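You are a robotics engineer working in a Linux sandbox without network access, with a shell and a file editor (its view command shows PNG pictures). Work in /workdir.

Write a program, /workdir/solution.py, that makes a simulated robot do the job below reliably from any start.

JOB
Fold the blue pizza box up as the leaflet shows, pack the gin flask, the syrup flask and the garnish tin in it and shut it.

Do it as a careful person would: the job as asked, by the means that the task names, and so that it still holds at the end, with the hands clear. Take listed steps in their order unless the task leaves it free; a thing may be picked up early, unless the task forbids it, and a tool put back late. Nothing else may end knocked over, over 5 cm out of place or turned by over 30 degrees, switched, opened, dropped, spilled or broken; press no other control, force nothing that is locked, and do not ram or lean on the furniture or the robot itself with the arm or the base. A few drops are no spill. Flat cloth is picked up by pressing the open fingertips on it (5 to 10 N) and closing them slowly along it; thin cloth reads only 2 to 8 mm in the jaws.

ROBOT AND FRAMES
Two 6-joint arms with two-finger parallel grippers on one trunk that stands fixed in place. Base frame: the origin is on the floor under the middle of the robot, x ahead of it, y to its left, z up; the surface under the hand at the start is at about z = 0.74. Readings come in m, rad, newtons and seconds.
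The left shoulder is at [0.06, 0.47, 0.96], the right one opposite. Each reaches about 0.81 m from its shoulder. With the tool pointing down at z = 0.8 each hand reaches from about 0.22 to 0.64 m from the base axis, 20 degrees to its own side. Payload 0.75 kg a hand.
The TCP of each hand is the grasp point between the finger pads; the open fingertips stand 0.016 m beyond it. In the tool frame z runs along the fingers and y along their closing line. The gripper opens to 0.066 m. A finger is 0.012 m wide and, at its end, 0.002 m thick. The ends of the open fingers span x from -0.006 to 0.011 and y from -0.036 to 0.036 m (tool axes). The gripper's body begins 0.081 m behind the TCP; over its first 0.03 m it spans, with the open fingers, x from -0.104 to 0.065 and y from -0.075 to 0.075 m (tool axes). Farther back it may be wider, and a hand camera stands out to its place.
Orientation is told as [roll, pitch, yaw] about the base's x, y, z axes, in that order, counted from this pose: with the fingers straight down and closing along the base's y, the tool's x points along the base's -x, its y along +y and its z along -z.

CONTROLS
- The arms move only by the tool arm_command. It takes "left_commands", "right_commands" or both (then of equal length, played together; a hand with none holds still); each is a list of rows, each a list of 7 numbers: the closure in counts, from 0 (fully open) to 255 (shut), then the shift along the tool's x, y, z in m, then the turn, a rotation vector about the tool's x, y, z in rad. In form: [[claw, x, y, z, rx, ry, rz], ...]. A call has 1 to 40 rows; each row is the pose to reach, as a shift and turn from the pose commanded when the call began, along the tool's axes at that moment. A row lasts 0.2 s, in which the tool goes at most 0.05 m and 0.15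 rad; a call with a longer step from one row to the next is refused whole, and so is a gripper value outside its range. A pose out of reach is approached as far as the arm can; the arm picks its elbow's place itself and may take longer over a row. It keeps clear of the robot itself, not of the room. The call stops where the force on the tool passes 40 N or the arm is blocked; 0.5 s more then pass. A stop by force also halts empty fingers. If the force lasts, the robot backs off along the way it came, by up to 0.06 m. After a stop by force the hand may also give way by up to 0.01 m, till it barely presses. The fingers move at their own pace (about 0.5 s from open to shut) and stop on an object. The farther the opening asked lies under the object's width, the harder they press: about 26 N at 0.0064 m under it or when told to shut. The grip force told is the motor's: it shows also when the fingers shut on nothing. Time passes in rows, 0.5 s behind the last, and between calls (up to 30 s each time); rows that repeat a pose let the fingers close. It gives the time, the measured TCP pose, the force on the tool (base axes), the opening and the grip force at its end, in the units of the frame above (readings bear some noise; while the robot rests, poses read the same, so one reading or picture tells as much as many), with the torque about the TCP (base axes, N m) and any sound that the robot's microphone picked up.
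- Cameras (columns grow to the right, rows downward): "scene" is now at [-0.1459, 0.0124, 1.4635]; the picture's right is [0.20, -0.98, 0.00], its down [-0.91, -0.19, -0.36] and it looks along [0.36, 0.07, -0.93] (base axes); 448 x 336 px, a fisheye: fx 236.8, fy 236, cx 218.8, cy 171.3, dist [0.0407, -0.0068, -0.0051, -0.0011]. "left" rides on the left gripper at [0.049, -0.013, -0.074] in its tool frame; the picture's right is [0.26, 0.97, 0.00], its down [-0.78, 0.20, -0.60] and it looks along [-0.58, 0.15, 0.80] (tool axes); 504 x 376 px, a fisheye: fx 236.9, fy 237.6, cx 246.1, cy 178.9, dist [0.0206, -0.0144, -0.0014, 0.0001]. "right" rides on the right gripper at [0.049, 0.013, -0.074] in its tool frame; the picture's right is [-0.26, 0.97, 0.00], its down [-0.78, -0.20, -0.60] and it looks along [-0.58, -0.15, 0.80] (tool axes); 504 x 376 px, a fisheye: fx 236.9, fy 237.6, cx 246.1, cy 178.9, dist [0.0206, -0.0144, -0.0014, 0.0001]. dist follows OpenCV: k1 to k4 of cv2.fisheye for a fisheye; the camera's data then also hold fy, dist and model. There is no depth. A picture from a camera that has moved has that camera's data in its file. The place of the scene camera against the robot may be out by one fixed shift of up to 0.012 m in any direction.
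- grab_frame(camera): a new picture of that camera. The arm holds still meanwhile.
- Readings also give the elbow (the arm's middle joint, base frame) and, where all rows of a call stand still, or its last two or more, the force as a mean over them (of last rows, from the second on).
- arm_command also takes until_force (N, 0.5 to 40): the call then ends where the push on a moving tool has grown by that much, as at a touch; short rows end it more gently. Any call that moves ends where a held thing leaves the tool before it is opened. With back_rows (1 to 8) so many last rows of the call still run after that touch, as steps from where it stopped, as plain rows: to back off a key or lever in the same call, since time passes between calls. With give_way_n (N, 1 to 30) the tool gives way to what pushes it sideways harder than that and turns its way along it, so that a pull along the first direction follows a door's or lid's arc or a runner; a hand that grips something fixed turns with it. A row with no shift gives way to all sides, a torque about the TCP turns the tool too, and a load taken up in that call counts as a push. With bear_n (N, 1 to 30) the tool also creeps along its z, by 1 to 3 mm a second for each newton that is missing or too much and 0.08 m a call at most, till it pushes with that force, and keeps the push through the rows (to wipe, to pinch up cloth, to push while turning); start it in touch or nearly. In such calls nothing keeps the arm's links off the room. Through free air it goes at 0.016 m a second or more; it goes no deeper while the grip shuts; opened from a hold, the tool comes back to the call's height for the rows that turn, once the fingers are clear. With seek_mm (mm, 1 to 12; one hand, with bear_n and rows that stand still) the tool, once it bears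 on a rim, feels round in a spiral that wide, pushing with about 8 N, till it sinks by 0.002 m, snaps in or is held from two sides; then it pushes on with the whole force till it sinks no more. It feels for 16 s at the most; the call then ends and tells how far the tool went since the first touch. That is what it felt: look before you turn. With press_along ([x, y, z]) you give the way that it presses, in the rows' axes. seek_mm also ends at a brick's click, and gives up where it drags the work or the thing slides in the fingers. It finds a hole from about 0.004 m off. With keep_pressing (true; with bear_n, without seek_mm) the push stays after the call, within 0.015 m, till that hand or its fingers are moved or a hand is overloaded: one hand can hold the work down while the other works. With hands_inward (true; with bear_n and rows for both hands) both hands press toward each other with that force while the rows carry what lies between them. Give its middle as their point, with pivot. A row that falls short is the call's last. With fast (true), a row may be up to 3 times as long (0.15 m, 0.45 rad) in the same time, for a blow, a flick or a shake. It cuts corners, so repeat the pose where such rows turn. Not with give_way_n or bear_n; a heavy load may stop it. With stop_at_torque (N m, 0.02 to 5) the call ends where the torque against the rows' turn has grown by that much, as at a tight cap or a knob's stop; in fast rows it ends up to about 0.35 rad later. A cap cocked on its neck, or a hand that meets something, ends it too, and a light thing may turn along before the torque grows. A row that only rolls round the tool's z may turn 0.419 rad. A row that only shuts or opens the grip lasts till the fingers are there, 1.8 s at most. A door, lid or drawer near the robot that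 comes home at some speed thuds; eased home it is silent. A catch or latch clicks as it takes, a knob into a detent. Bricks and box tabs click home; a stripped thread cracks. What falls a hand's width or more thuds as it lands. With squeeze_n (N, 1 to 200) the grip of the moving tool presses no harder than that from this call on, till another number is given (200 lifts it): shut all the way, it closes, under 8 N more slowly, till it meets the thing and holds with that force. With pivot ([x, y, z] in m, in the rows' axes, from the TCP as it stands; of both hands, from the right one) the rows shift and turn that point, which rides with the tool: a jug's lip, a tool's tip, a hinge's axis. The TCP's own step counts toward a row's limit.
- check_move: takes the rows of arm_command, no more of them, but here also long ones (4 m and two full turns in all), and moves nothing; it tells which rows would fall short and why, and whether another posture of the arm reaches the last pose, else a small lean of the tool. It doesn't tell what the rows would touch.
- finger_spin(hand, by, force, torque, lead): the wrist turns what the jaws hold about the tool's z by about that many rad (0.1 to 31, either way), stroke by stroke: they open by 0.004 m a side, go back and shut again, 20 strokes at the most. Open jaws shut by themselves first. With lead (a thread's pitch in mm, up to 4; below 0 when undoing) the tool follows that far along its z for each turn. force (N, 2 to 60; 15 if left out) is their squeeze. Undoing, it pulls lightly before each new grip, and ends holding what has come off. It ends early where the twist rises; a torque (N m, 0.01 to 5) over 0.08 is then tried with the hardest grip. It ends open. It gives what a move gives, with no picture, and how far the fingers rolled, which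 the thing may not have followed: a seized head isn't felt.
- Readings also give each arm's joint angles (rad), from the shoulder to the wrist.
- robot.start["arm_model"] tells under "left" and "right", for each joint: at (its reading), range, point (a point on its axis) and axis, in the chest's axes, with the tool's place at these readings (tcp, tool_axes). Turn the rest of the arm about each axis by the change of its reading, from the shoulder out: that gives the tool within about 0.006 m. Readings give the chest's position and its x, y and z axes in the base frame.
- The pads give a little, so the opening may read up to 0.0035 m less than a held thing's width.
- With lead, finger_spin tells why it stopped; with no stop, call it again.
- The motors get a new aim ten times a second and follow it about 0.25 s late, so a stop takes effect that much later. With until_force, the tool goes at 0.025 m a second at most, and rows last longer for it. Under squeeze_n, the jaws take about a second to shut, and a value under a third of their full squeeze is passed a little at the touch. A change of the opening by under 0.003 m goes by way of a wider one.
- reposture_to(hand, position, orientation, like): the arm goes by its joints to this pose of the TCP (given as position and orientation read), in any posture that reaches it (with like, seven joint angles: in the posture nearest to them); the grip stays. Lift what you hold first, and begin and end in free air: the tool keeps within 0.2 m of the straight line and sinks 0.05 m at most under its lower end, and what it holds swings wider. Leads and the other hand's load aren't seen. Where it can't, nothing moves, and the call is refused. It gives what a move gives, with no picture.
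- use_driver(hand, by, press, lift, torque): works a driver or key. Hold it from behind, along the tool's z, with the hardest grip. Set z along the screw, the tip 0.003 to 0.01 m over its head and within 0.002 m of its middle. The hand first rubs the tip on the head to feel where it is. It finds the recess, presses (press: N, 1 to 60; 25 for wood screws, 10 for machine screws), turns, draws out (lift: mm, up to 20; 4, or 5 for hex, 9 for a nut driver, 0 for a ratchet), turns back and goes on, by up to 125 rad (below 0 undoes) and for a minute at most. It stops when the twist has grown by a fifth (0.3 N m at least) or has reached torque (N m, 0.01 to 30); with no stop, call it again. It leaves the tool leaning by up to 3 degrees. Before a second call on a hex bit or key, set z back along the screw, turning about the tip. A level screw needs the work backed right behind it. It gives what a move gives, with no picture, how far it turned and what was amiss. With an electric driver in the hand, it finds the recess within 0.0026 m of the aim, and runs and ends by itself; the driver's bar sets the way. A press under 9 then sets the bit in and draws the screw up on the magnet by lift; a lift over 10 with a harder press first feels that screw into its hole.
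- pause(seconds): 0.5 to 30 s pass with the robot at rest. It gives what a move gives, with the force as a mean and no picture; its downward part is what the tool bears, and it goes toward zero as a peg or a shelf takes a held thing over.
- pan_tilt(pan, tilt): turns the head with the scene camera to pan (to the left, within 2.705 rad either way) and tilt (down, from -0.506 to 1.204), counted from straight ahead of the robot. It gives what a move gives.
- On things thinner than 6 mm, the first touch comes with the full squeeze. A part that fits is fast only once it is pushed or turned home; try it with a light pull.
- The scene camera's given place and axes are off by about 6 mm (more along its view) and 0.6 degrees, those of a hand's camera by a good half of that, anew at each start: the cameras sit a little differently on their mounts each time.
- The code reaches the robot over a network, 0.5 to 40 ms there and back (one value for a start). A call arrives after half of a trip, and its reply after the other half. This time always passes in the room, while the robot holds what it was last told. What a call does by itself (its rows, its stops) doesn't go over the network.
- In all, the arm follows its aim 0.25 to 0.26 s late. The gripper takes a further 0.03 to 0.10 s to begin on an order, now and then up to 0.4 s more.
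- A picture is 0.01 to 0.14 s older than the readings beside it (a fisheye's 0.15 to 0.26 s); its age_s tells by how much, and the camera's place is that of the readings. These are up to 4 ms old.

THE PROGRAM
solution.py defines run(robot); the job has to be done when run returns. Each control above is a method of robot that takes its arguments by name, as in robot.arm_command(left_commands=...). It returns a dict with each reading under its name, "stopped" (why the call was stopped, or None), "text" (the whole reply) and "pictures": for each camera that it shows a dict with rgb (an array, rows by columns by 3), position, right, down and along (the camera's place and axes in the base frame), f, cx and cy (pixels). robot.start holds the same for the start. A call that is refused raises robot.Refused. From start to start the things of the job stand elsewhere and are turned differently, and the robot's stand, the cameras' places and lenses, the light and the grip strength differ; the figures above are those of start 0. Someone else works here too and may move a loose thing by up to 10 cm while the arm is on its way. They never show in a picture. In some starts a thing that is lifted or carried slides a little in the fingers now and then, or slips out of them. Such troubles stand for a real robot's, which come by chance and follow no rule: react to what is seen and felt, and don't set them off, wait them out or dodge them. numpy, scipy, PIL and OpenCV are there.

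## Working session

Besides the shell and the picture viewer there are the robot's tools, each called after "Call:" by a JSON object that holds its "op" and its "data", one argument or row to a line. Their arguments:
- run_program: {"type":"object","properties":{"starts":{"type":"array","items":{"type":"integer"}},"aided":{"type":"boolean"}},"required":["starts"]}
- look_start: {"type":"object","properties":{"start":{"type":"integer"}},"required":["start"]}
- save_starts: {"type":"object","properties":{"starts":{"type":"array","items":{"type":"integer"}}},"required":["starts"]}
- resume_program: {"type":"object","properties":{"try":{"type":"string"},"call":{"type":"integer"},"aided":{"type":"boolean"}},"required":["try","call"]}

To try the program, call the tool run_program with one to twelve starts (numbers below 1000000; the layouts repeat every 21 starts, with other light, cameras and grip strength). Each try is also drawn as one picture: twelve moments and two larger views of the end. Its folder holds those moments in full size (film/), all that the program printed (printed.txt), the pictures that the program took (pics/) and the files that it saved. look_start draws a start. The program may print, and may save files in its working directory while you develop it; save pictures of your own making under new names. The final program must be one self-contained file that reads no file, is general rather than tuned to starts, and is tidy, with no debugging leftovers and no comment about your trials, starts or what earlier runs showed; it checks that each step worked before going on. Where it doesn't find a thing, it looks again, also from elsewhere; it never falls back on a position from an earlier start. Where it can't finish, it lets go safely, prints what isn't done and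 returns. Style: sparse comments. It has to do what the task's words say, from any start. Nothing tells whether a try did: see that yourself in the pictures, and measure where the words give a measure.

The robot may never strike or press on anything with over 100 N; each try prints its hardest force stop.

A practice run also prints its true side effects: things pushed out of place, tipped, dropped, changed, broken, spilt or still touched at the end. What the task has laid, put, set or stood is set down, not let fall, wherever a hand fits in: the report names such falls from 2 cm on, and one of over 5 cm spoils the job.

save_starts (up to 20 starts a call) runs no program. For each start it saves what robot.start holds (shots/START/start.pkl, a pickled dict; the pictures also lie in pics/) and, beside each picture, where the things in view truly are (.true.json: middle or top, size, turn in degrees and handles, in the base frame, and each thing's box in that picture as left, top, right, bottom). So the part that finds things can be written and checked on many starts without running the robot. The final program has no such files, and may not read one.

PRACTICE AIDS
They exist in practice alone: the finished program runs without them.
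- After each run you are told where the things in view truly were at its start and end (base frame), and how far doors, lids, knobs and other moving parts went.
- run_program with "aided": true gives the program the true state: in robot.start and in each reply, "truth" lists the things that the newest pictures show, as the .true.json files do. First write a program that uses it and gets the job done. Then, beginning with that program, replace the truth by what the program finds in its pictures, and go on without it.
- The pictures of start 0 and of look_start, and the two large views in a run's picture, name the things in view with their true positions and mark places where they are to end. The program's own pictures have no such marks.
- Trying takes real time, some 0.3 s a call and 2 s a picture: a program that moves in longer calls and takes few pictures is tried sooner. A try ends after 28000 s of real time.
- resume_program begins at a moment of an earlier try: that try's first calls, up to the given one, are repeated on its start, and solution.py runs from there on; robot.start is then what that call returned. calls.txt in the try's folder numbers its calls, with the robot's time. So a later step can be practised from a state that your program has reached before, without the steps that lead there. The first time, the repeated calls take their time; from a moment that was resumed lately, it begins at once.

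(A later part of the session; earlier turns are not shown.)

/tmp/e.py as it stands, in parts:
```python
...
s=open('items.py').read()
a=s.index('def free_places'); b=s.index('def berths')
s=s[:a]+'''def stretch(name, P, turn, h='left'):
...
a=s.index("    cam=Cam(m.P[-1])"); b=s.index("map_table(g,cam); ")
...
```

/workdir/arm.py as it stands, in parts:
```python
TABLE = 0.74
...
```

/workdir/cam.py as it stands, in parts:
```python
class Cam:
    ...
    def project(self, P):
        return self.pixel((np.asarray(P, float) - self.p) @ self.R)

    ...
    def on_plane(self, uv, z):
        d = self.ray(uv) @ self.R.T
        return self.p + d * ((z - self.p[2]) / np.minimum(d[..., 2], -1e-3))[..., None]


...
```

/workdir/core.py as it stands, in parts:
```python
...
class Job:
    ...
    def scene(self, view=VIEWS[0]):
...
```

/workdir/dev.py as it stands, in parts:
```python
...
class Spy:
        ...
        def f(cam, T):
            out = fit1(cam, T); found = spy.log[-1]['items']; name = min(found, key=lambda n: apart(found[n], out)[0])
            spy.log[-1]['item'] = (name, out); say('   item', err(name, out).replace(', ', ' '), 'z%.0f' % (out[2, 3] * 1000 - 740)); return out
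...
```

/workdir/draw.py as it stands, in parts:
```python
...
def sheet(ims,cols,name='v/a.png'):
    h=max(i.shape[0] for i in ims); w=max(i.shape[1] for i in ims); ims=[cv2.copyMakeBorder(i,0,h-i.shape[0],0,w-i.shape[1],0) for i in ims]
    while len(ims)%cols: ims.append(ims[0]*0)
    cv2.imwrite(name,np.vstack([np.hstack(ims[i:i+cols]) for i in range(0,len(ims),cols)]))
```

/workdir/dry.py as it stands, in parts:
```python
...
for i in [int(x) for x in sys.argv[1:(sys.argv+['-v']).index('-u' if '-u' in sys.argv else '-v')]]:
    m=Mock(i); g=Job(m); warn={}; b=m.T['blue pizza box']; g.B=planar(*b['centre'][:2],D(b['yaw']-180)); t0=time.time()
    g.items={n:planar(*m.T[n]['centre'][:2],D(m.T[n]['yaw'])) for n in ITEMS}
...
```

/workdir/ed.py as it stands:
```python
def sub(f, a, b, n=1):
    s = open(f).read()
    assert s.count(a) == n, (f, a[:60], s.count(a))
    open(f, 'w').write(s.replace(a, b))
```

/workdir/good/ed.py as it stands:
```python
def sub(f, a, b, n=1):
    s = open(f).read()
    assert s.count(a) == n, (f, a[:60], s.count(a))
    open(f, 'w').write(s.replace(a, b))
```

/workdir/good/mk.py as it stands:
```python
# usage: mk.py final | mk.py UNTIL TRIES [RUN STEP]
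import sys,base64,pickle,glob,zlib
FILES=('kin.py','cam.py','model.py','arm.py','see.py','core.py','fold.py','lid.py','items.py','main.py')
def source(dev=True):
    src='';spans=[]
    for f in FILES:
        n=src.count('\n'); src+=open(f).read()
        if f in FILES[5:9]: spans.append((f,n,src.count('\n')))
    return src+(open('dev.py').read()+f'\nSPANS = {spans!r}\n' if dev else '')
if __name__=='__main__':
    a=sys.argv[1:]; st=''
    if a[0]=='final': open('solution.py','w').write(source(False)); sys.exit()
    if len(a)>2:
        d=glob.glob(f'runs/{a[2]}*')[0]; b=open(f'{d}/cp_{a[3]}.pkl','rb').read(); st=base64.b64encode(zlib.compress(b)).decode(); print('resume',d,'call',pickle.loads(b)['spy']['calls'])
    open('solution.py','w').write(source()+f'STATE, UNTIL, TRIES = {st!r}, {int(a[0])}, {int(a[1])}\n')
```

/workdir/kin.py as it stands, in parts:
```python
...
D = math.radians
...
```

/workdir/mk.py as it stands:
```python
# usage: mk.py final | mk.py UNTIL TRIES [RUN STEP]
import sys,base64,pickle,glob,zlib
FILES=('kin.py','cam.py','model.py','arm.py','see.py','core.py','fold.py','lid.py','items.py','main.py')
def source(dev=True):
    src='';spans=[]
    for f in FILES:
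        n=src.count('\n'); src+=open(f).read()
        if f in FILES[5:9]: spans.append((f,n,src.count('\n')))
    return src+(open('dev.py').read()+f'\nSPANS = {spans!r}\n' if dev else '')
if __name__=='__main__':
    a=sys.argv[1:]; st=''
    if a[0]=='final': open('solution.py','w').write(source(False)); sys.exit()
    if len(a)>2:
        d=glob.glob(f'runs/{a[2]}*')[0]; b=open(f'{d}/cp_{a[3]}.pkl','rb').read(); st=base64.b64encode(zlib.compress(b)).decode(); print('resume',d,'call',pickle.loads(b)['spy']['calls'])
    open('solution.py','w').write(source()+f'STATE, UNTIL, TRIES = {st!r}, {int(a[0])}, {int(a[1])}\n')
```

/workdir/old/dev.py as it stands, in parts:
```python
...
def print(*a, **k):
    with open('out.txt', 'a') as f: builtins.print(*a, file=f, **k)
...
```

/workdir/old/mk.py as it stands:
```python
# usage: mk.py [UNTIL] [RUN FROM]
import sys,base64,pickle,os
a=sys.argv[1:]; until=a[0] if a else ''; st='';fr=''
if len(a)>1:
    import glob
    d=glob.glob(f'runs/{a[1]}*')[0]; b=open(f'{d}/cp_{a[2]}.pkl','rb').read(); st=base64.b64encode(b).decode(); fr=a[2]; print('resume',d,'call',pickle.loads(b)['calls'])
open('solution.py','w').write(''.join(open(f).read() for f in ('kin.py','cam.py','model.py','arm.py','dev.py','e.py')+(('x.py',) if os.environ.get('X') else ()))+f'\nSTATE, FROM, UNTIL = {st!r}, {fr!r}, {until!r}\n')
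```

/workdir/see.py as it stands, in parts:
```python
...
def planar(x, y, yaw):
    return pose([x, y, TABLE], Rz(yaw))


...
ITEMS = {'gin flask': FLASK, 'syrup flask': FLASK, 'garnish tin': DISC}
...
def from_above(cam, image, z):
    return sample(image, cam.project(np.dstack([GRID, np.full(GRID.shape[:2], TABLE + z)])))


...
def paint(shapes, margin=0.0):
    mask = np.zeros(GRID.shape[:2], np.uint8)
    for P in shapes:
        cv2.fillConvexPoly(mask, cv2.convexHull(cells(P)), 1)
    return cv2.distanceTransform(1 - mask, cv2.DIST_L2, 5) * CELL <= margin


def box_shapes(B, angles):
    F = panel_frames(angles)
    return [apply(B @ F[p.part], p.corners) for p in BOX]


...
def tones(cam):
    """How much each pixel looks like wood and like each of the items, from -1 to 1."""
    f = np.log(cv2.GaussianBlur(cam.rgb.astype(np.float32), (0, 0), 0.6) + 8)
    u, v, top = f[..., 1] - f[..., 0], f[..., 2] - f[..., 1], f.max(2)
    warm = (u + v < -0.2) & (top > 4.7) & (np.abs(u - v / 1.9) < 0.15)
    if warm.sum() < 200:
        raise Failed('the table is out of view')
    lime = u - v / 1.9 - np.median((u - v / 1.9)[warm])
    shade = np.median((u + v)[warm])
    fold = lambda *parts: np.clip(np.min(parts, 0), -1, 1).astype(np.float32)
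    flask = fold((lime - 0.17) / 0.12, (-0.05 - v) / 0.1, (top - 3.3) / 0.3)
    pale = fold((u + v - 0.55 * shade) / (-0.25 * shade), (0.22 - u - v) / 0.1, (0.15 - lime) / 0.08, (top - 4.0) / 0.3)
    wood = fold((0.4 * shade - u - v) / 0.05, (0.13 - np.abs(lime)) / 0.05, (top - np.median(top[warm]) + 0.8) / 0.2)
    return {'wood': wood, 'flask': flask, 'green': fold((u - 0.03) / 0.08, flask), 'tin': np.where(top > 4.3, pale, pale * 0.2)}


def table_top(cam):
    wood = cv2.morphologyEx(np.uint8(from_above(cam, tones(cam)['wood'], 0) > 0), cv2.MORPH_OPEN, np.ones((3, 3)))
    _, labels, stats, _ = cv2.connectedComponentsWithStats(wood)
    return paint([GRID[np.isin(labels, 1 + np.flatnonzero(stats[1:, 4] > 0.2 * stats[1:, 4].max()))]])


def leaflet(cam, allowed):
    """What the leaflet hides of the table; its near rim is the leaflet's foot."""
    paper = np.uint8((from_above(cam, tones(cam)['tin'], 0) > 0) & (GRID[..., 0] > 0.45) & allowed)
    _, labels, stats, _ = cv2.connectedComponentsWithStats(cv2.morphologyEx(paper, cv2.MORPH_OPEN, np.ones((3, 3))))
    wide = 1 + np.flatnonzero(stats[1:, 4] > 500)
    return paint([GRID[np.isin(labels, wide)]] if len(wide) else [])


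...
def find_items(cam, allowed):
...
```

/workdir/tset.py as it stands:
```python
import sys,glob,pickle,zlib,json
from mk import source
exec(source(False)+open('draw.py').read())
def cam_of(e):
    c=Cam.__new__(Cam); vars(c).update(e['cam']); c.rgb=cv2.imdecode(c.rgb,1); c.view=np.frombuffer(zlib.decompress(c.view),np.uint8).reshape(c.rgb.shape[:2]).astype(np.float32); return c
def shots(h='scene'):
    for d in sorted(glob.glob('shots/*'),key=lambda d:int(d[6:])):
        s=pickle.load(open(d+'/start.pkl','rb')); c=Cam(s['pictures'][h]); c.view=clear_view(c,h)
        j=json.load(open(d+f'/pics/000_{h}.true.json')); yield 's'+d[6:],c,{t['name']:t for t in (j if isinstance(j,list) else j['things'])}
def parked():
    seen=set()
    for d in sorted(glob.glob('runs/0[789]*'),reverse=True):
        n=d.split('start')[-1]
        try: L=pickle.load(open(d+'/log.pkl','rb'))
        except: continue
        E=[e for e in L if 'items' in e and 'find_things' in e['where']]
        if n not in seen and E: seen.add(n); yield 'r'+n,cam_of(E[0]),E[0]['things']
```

View /workdir/v/a.png

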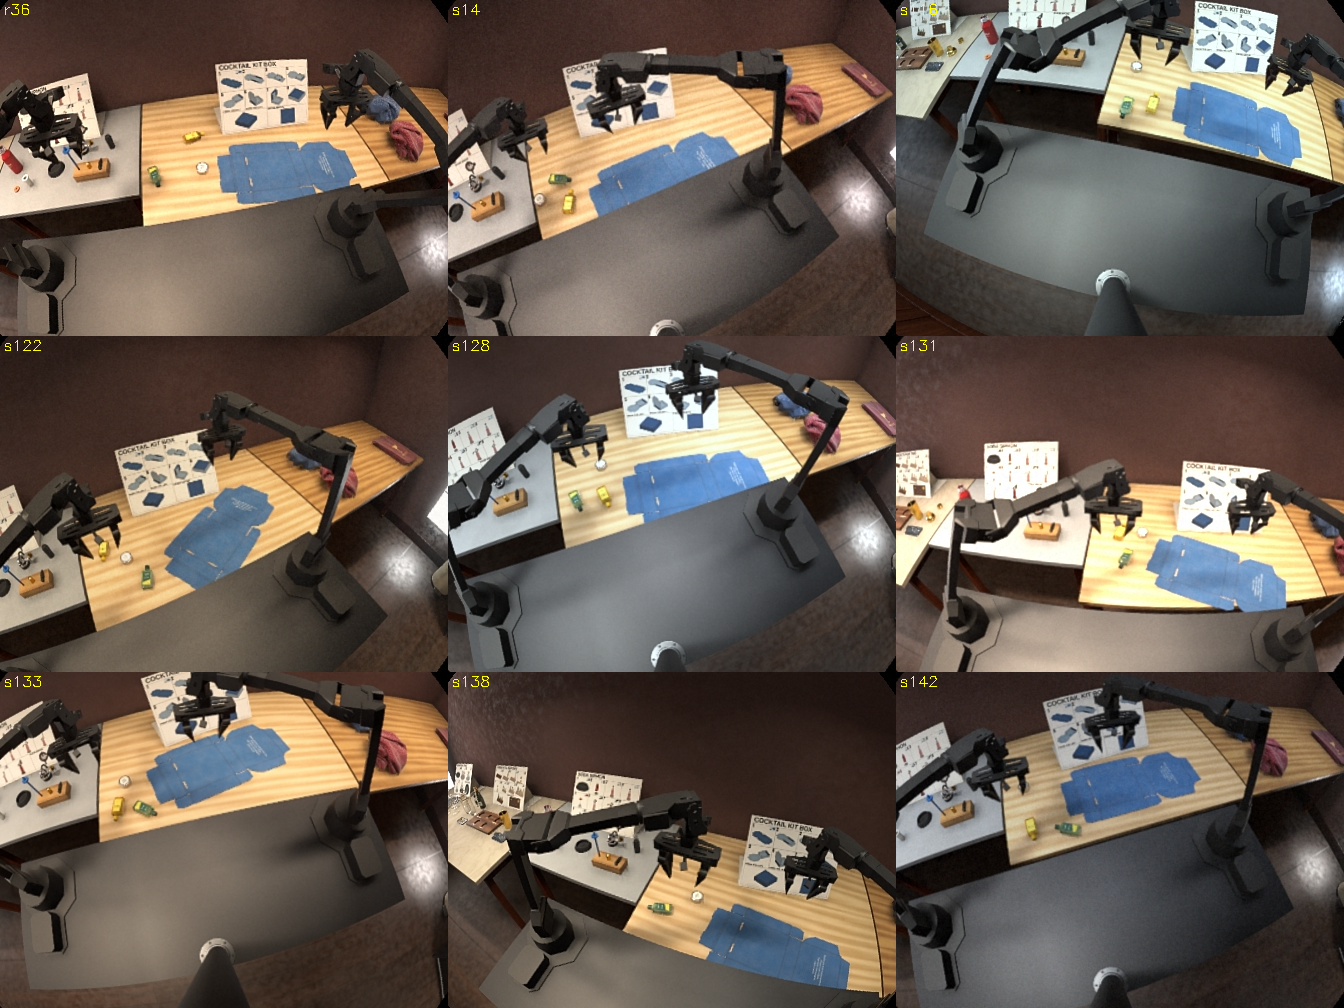

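```bash
cd /workdir && cat > t3.py <<'EOF'
from ed import sub
sub('see.py',"""    warm = (u + v < -0.2) & (top > 4.7) & (np.abs(u - v / 1.9) < 0.15)
    if warm.sum() < 200:
""","""    ahead = np.zeros(u.shape, np.uint8)
    cv2.fillPoly(ahead, [np.int32(cam.project(AHEAD))], 1)
    warm = (u + v < -0.2) & (top > 4.7) & (np.abs(u - v / 1.9) < 0.15) & (ahead > 0)
    if warm.sum() < 200:
""") if 0 else 0
sub('see.py',"""    warm = (u + v < -0.2) & (top > 4.7) & (np.abs(u - v / 1.9) < 0.15)
    if warm.sum() < 200:
""","""    ahead = cam.on_plane(np.dstack(np.indices(u.shape)[::-1])[::4, ::4], TABLE)[..., 0] > 0.26
    warm = (u + v < -0.2) & (top > 4.7) & (np.abs(u - v / 1.9) < 0.15) & ahead.repeat(4, 0).repeat(4, 1)[:len(u), :u.shape[1]]
    if warm.sum() < 200:
""")
EOF
python3 t3.py; cat > t.py <<'EOF'
from tset import *
import collections
for h in sys.argv[1:]:
  cnt=collections.Counter(); tables={}
  for n,c,T in itertools.chain(parked() if h=='scene' else [],shots()):
    try:
        tp=table_top(c); lf=leaflet(c,tp); tables[n]=tp&(lf.cumsum(0)==0)
        if h=='scene' and lf.sum()<3500: print(n,'leaf',lf.sum())
    except Failed: pass
  for n,c,T in itertools.chain(parked() if h=='scene' else [],shots(h)):
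    if n not in tables: continue
    try: F=find_items(c,tables[n])
    except Failed: continue
    x={k:(1000*np.linalg.norm(F[k][:2,3]-T[k]['centre'][:2]) if k in F else -1) for k in ITEMS if k in T}
    bad=[k[:3]+':%.0f'%v+('' if 'box' not in T[k] else str(T[k]['box'])) for k,v in x.items() if not 0<=v<45]; cnt['n']+=len(x); cnt['bad']+=len(bad)
    if bad: print(h,n,*bad)
  print(h,cnt)
EOF
python3 t.py scene > /tmp/a.txt & python3 t.py left; wait; cat /tmp/a.txt
```

```text
left s3 gin:-1[169, -31, 240, 5]
left s6 syr:-1
left s7 gin:-1[109, -69, 193, 4] syr:-1[184, -36, 241, 31]
left s9 syr:-1[157, 120, 208, 153]
left s14 syr:-1[207, -34, 280, 39]
left s20 syr:-1 gar:-1[133, 190, 151, 214]
left s104 syr:-1[166, 138, 192, 170]
left s108 gin:-1[82, -84, 175, -34] gar:-1[215, -74, 263, -36]
left s109 gar:-1[247, 175, 274, 204]
left s111 syr:-1
left s112 gin:-1[120, -53, 201, 22]
left s113 gin:-1[172, 130, 194, 165]
left s119 syr:-1[192, -37, 262, 40]
left s120 syr:47[155, 161, 205, 183]
left s124 gar:-1[158, 171, 170, 193]
left s131 syr:-1[182, 166, 220, 212] gar:-1[133, 164, 163, 194]
left s132 syr:-1[136, 161, 168, 208]
left s141 syr:47[158, 162, 198, 184]
left s143 syr:-1[231, 171, 264, 209]
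left s144 gar:-1[134, 174, 164, 204]
left s145 gar:-1[146, 179, 168, 206]
left s146 gin:-1 syr:-1 gar:-1
left s148 gin:-1[164, -27, 255, 22]
left s150 gin:-1[161, -29, 248, 16]
left s153 syr:-1[139, 159, 169, 205]
left s155 gin:-1[154, 127, 191, 169]
left s156 syr:-1[154, 117, 207, 149]
left Counter({'n': 243, 'bad': 33})
s158 leaf 3264
scene r36 syr:-1
scene s11 gar:167[78, 144, 91, 155]
scene s12 syr:-1[142, 65, 155, 84]
scene s14 gar:261[85, 193, 99, 207]
scene s109 gar:-1[231, 87, 243, 100]
scene s131 syr:-1[218, 186, 230, 205] gar:241[240, 191, 253, 203]
scene s138 syr:-1
scene s142 gar:-1[121, 109, 135, 122]
scene s143 syr:-1[150, 78, 164, 98]
scene Counter({'n': 321, 'bad': 10})
```

```bash
cd /workdir && cat > t2.py <<'EOF'
from tset import *
h=sys.argv[1]; want=[w.split(':') for w in sys.argv[2:]]; ims=[]
for n,c,T in itertools.chain(parked() if h=='scene' else [],shots(h)):
  for m,k in want:
    if n==m:
        k=[x for x in ITEMS if x.startswith(k)][0]; px,py=np.rint(c.project(T[k]['centre'])).astype(int); tn=tones(c); r=30 if h=='scene' else 50
        cut=lambda im:cv2.resize(cv2.getRectSubPix(im,(2*r,2*r),(float(px),float(py))),(150,150),interpolation=cv2.INTER_CUBIC)
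        t=np.uint8(127+127*tn['tin' if 'tin' in k else 'flask']*c.view); im=np.vstack([cut(c.rgb[...,::-1].copy()),cut(np.dstack([t]*3))]); cv2.putText(im,n+k[:3],(3,14),0,.5,(0,255,255),1); ims.append(im)
sheet(ims,9,'v/%s.png'%h)
EOF
python3 t2.py scene r36:syr s11:gar s12:syr s14:gar s109:gar s131:syr s131:gar s142:gar s143:syr & python3 t2.py left s9:syr s20:gar s104:syr s109:gar s113:gin s124:gar s131:syr s131:gar s132:syr s143:syr s144:gar s145:gar s146:gin s146:gar s153:syr s155:gin s156:syr s120:syr; wait; python3 -c "
import cv2,numpy as np;cv2.imwrite('v/a.png',np.vstack([cv2.imread('v/scene.png'),cv2.imread('v/left.png')]))"
```

```text
(no output)
```

View /workdir/v/a.png

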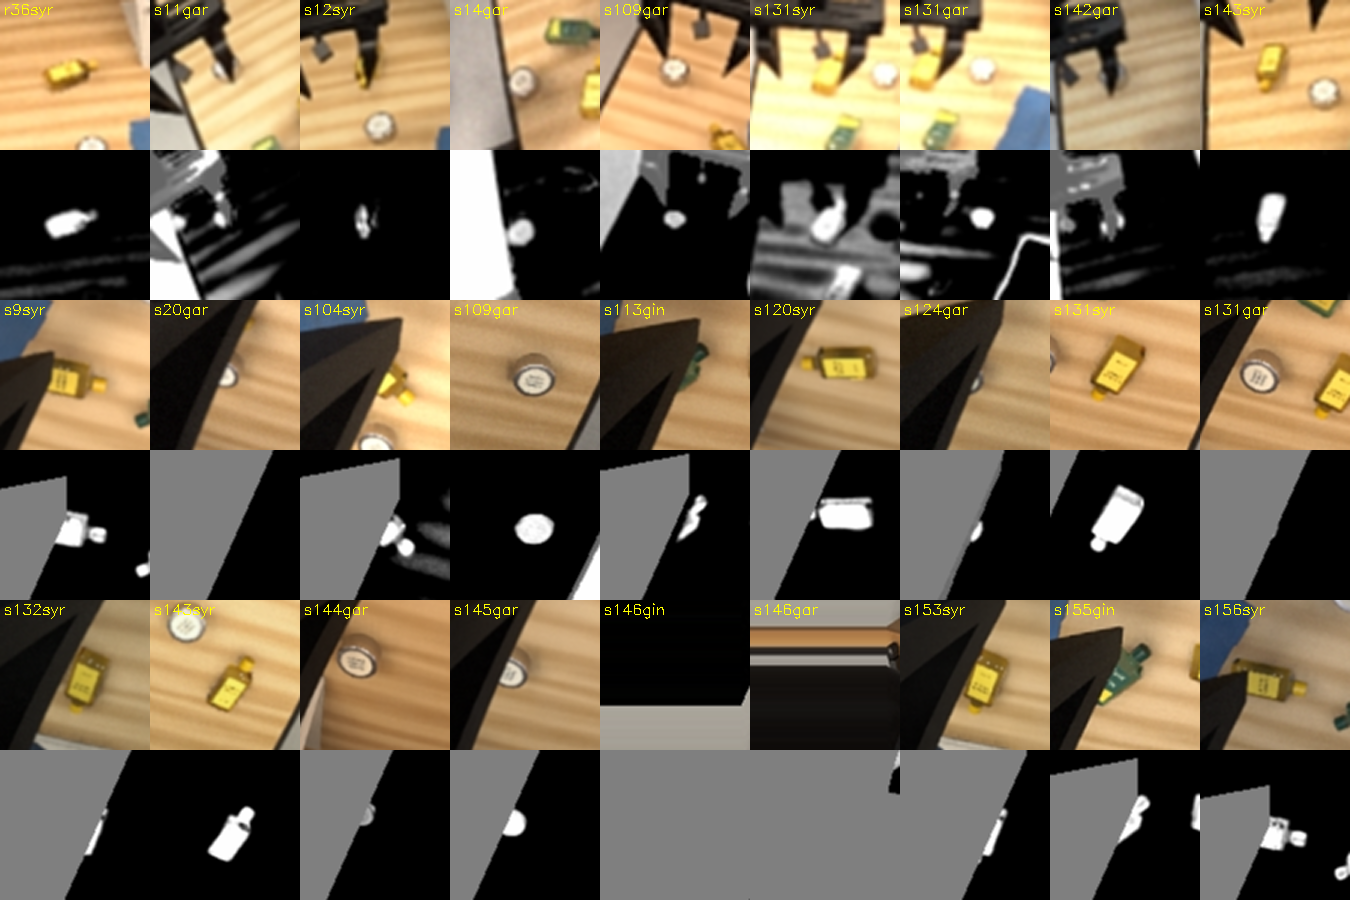

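```bash
cd /workdir && cat > t2.py <<'EOF'
from tset import *
want=sys.argv[2:]; ims=[]
for n,c,T in itertools.chain(parked(),shots()):
    if n in want:
        im=from_above(c,c.rgb[...,::-1].copy(),0); tp=table_top(c); lf=leaflet(c,tp&~paint(box_shapes(planar(*T['blue pizza box']['centre'][:2],D(T['blue pizza box']['yaw']-180)),{}),.02))
        for m,col in (tp,(0,255,0)),(lf,(0,0,255)): cv2.drawContours(im,cv2.findContours(np.uint8(m),0,1)[0],-1,col,1)
        t=np.uint8(127+127*from_above(c,tones(c)['tin'],0)); im=np.vstack([im[::-1,::-1],np.dstack([t]*3)[::-1,::-1]]).copy()
        cv2.putText(im,n,(3,14),0,.5,(0,255,255),1); ims.append(im)
sheet(ims,int(sys.argv[1]))
EOF
python3 t2.py 3 r36 s131 s143 s109 s14 s128
```

```text
(no output)
```

View /workdir/v/a.png

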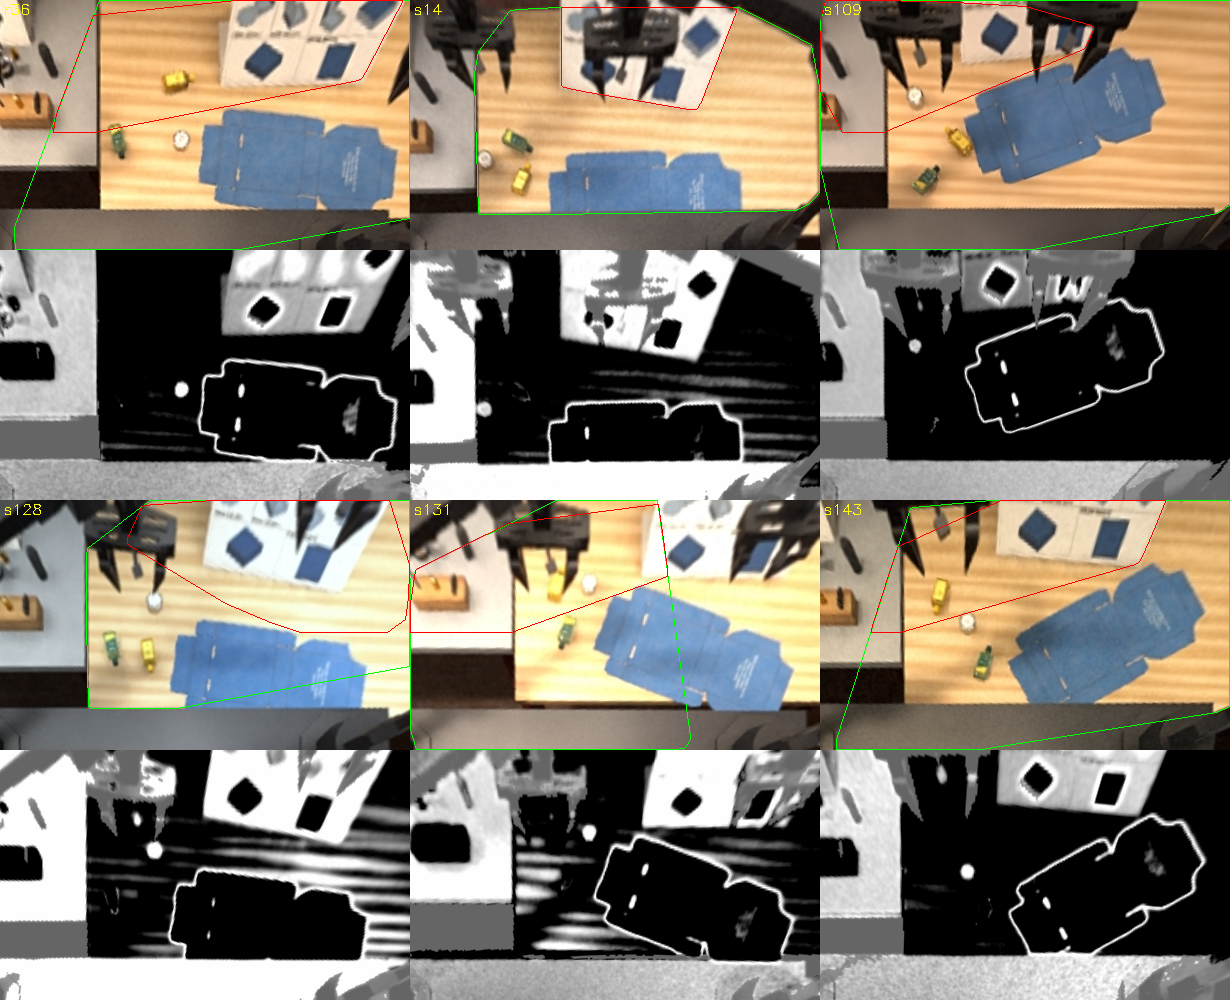

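```bash
cd /workdir && cat > t2.py <<'EOF'
from tset import *
R=[];N=[]
for n,c,T in itertools.chain(parked(),shots()):
    rgb=cv2.GaussianBlur(c.rgb.astype(np.float32),(0,0),.6); f=np.log(rgb+8); u,v,top=f[...,1]-f[...,0],f[...,2]-f[...,1],f.max(2)
    P=c.on_plane(np.dstack(np.indices(u.shape)[::-1]),TABLE); X,Y=P[...,0],P[...,1]
    warm=(u+v<-.2)&(top>4.7)&(np.abs(u-v/1.9)<.15)&(X>.26)
    w=warm&(rgb[...,0]<248)
    vw=np.median(v[w]); uw=np.median(u[w])
    mid=(X>.3)&(X<.58)&(Y<.1)&(Y>-.5)&(v<-.08)&(top>4.7)&(v>-.6)
    plat=(X<.12)&(X>-.1)&(abs(Y)<.25)
    nb=(X>.42)&(X<.6)&(Y>.42)&(Y<.6)&(top>4.7)&(v>vw+.08)
    t=T.get('garnish tin'); tv=np.nan
    if t and 'box' in t:
        l,a,r,b=t['box']; box=f[max(a,0):b+1,max(l,0):r+1].reshape(-1,3); k=np.argsort(-box[:,2])[:len(box)//4]; tv=np.median(box[k,2]-box[k,1])
    N.append(n); R.append([vw,uw,np.median(v[mid])-vw,np.percentile(v[mid],95)-vw,np.median(v[plat])-vw,np.median(v[nb])-vw,tv-vw,(rgb[...,0][mid]>248).mean(),(rgb[...,1][mid]>248).mean(),np.percentile(rgb[...,2][mid],95)/255])
R=np.array(R); np.set_printoptions(precision=2,suppress=True,linewidth=200)
print('vw uw mid mid95 plat nb tin Rclip Gclip B95')
for p in 0,5,25,50,75,95,100: print(p,np.nanpercentile(R,p,0))
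for n,r in zip(N,R):
    if r[8]>.1 or r[4]<.16 or r[3]>.15: print(n,r)
EOF
python3 t2.py 2>&1 | grep -v Warn
```

```text
  return _methods._mean(a, axis=axis, dtype=dtype,
  ret = ret.dtype.type(ret / rcount)
vw uw mid mid95 plat nb tin Rclip Gclip B95
0 [-0.4  -0.27 -0.16  0.03  0.08  0.09  0.03  0.    0.    0.45]
5 [-0.39 -0.24 -0.01  0.09  0.25  0.25  0.13  0.    0.    0.53]
25 [-0.36 -0.21  0.02  0.14  0.28  0.27  0.24  0.    0.    0.59]
50 [-0.34 -0.2   0.03  0.16  0.29  0.29  0.25  0.03  0.    0.64]
75 [-0.31 -0.18  0.04  0.18  0.3   0.29  0.28  0.3   0.    0.69]
95 [-0.27 -0.15  0.06  0.22  0.31  0.31  0.31  0.76  0.1   0.78]
100 [-0.21 -0.07  0.08  0.28  0.32  0.33  0.35  0.87  0.6   0.86]
r32 [-0.34 -0.15  0.04  0.15  0.28  0.29   nan  0.    0.    0.59]
r20 [-0.31 -0.18  0.05  0.15  0.28  0.29   nan  0.77  0.29  0.82]
r35 [-0.32 -0.18  0.03  0.17  0.29  0.29   nan  0.    0.    0.64]
r29 [-0.39 -0.26  0.07  0.2   0.29  0.3    nan  0.81  0.01  0.72]
r10 [-0.35 -0.21  0.03  0.16  0.29  0.28   nan  0.    0.    0.63]
r19 [-0.33 -0.18  0.04  0.17  0.29  0.28   nan  0.03  0.    0.66]
r16 [-0.3  -0.22  0.05  0.16  0.31  0.3    nan  0.61  0.    0.74]
r13 [-0.37 -0.23  0.05  0.2   0.31  0.31   nan  0.56  0.    0.71]
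r9 [-0.34 -0.19  0.03  0.17  0.29  0.29   nan  0.    0.    0.59]
r7 [-0.3  -0.19  0.04  0.17  0.29  0.29   nan  0.    0.    0.66]
r6 [-0.35 -0.21  0.05  0.19  0.29  0.29   nan  0.46  0.    0.7 ]
r5 [-0.36 -0.22  0.07  0.17  0.3   0.31   nan  0.74  0.01  0.76]
r1 [-0.3  -0.19  0.04  0.17  0.29  0.27   nan  0.    0.    0.56]
r11 [-0.36 -0.19  0.06  0.16  0.27  0.29   nan  0.32  0.    0.72]
r8 [-0.39 -0.21  0.04  0.21  0.29  0.3    nan  0.62  0.    0.66]
r18 [-0.39 -0.19  0.03  0.17  0.28  0.29   nan  0.47  0.    0.66]
r14 [-0.36 -0.24  0.06  0.22  0.3   0.3    nan  0.67  0.    0.76]
r3 [-0.38 -0.24  0.04  0.28  0.3   0.31   nan  0.    0.    0.54]
r12 [-0.39 -0.21  0.03  0.17  0.28  0.29   nan  0.04  0.    0.61]
r0 [-0.35 -0.17  0.03  0.17  0.29  0.29   nan  0.    0.    0.61]
s0 [-0.34 -0.17  0.02  0.17  0.28  0.28  0.24  0.    0.    0.57]
s1 [-0.29 -0.18  0.03  0.16  0.28  0.26  0.24  0.    0.    0.56]
s3 [-0.39 -0.24  0.04  0.27  0.31  0.32  0.27  0.    0.    0.48]
s5 [-0.36 -0.23  0.06  0.17  0.31  0.32  0.3   0.47  0.01  0.73]
s6 [-0.36 -0.21  0.04  0.2   0.3   0.3   0.25  0.19  0.    0.66]
s7 [-0.3  -0.19  0.03  0.16  0.29  0.28  0.26  0.    0.    0.65]
s8 [-0.4  -0.21  0.03  0.2   0.3   0.3   0.32  0.26  0.    0.62]
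s9 [-0.33 -0.18  0.01  0.16  0.28  0.28  0.23  0.    0.    0.56]
s10 [-0.35 -0.21  0.04  0.17  0.29  0.29  0.29  0.    0.    0.6 ]
s11 [-0.36 -0.19  0.04  0.16  0.28  0.3   0.09  0.21  0.    0.7 ]
s12 [-0.39 -0.21  0.03  0.19  0.29  0.29  0.28  0.    0.    0.59]
s13 [-0.38 -0.23  0.07  0.22  0.32  0.32  0.35  0.54  0.    0.7 ]
s14 [-0.36 -0.24  0.05  0.23  0.3   0.31  0.25  0.5   0.    0.73]
s18 [-0.39 -0.19  0.03  0.17  0.3   0.32   nan  0.22  0.    0.62]
s20 [-0.31 -0.18  0.03  0.12  0.27  0.28  0.27  0.51  0.12  0.78]
s103 [-0.35 -0.22  0.07  0.19  0.32  0.31  0.29  0.56  0.01  0.75]
s105 [-0.33 -0.17  0.02  0.16  0.28  0.27  0.24  0.    0.    0.54]
s106 [-0.35 -0.21  0.06  0.21  0.31  0.3   0.3   0.35  0.    0.68]
s108 [-0.37 -0.22  0.04  0.27  0.3   0.3   0.24  0.    0.    0.74]
s109 [-0.24 -0.21 -0.14  0.08  0.13  0.13  0.1   0.27  0.    0.55]
s110 [-0.38 -0.27  0.02  0.17  0.29  0.3   0.23  0.05  0.    0.55]
s112 [-0.35 -0.21  0.    0.21  0.28  0.28  0.22  0.    0.    0.53]
s113 [-0.21 -0.18 -0.16  0.03  0.08  0.09  0.13  0.21  0.    0.59]
s114 [-0.33 -0.17  0.03  0.18  0.28  0.28  0.23  0.    0.    0.63]
s115 [-0.32 -0.2   0.05  0.16  0.3   0.29  0.26  0.66  0.03  0.78]
s116 [-0.27 -0.07  0.02  0.1   0.26  0.27  0.26  0.14  0.14  0.8 ]
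s118 [-0.31 -0.17  0.02  0.16  0.28  0.29  0.27  0.    0.    0.68]
s119 [-0.36 -0.2   0.04  0.2   0.28  0.29  0.23  0.    0.    0.67]
s120 [-0.36 -0.22  0.05  0.16  0.3   0.31  0.25  0.47  0.    0.7 ]
s121 [-0.34 -0.18  0.05  0.18  0.3   0.3   0.1   0.28  0.    0.7 ]
s122 [-0.4  -0.21 -0.01  0.17  0.25  0.26  0.28  0.    0.    0.55]
s124 [-0.36 -0.24  0.04  0.18   nan  0.29  0.25  0.02  0.    0.62]
s127 [-0.33 -0.15  0.04  0.2   0.29  0.29  0.28  0.    0.    0.66]
s128 [-0.26 -0.12  0.04  0.14  0.29  0.28  0.25  0.16  0.13  0.86]
s129 [-0.31 -0.17  0.03  0.21  0.3   0.29  0.29  0.11  0.    0.74]
s130 [-0.34 -0.22  0.02  0.15  0.29  0.29  0.26  0.    0.    0.56]
s131 [-0.21 -0.15 -0.11  0.07  0.11  0.16  0.16  0.87  0.6   0.85]
s132 [-0.32 -0.19  0.01  0.15  0.28  0.27  0.26  0.    0.    0.6 ]
s133 [-0.4  -0.24  0.07  0.25  0.29  0.3   0.26  0.63  0.    0.67]
s134 [-0.37 -0.23  0.03  0.19  0.28  0.27  0.28  0.45  0.    0.68]
s135 [-0.37 -0.19  0.02  0.18  0.3   0.29  0.23  0.    0.    0.57]
s136 [-0.38 -0.21  0.05  0.19  0.29  0.3   0.34  0.31  0.    0.66]
s139 [-0.35 -0.2  -0.02  0.16  0.25  0.24  0.23  0.    0.    0.54]
s140 [-0.38 -0.23 -0.    0.23  0.26  0.27  0.3   0.03  0.    0.64]
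s143 [-0.39 -0.22 -0.02  0.15  0.23  0.25  0.27  0.22  0.    0.58]
s144 [-0.39 -0.21  0.    0.16  0.25  0.26  0.24  0.07  0.    0.6 ]
s145 [-0.34 -0.19  0.01  0.15  0.26  0.27  0.23  0.    0.    0.53]
s146 [-0.4  -0.22  0.08  0.19  0.32  0.33  0.35  0.82  0.16  0.75]
s148 [-0.29 -0.16  0.03  0.16  0.27  0.26  0.24  0.12  0.    0.73]
s149 [-0.35 -0.2   0.04  0.15  0.27  0.29  0.3   0.8   0.04  0.73]
s150 [-0.3  -0.15  0.04  0.19  0.3   0.28  0.25  0.    0.    0.66]
s151 [-0.35 -0.22  0.01  0.16  0.28  0.28  0.28  0.    0.    0.52]
s153 [-0.34 -0.19  0.01  0.17  0.29  0.29  0.25  0.    0.    0.45]
s157 [-0.37 -0.22 -0.01  0.18  0.26  0.26  0.26  0.15  0.    0.57]
s159 [-0.39 -0.18  0.03  0.17  0.28  0.28  0.3   0.04  0.    0.6 ]
```

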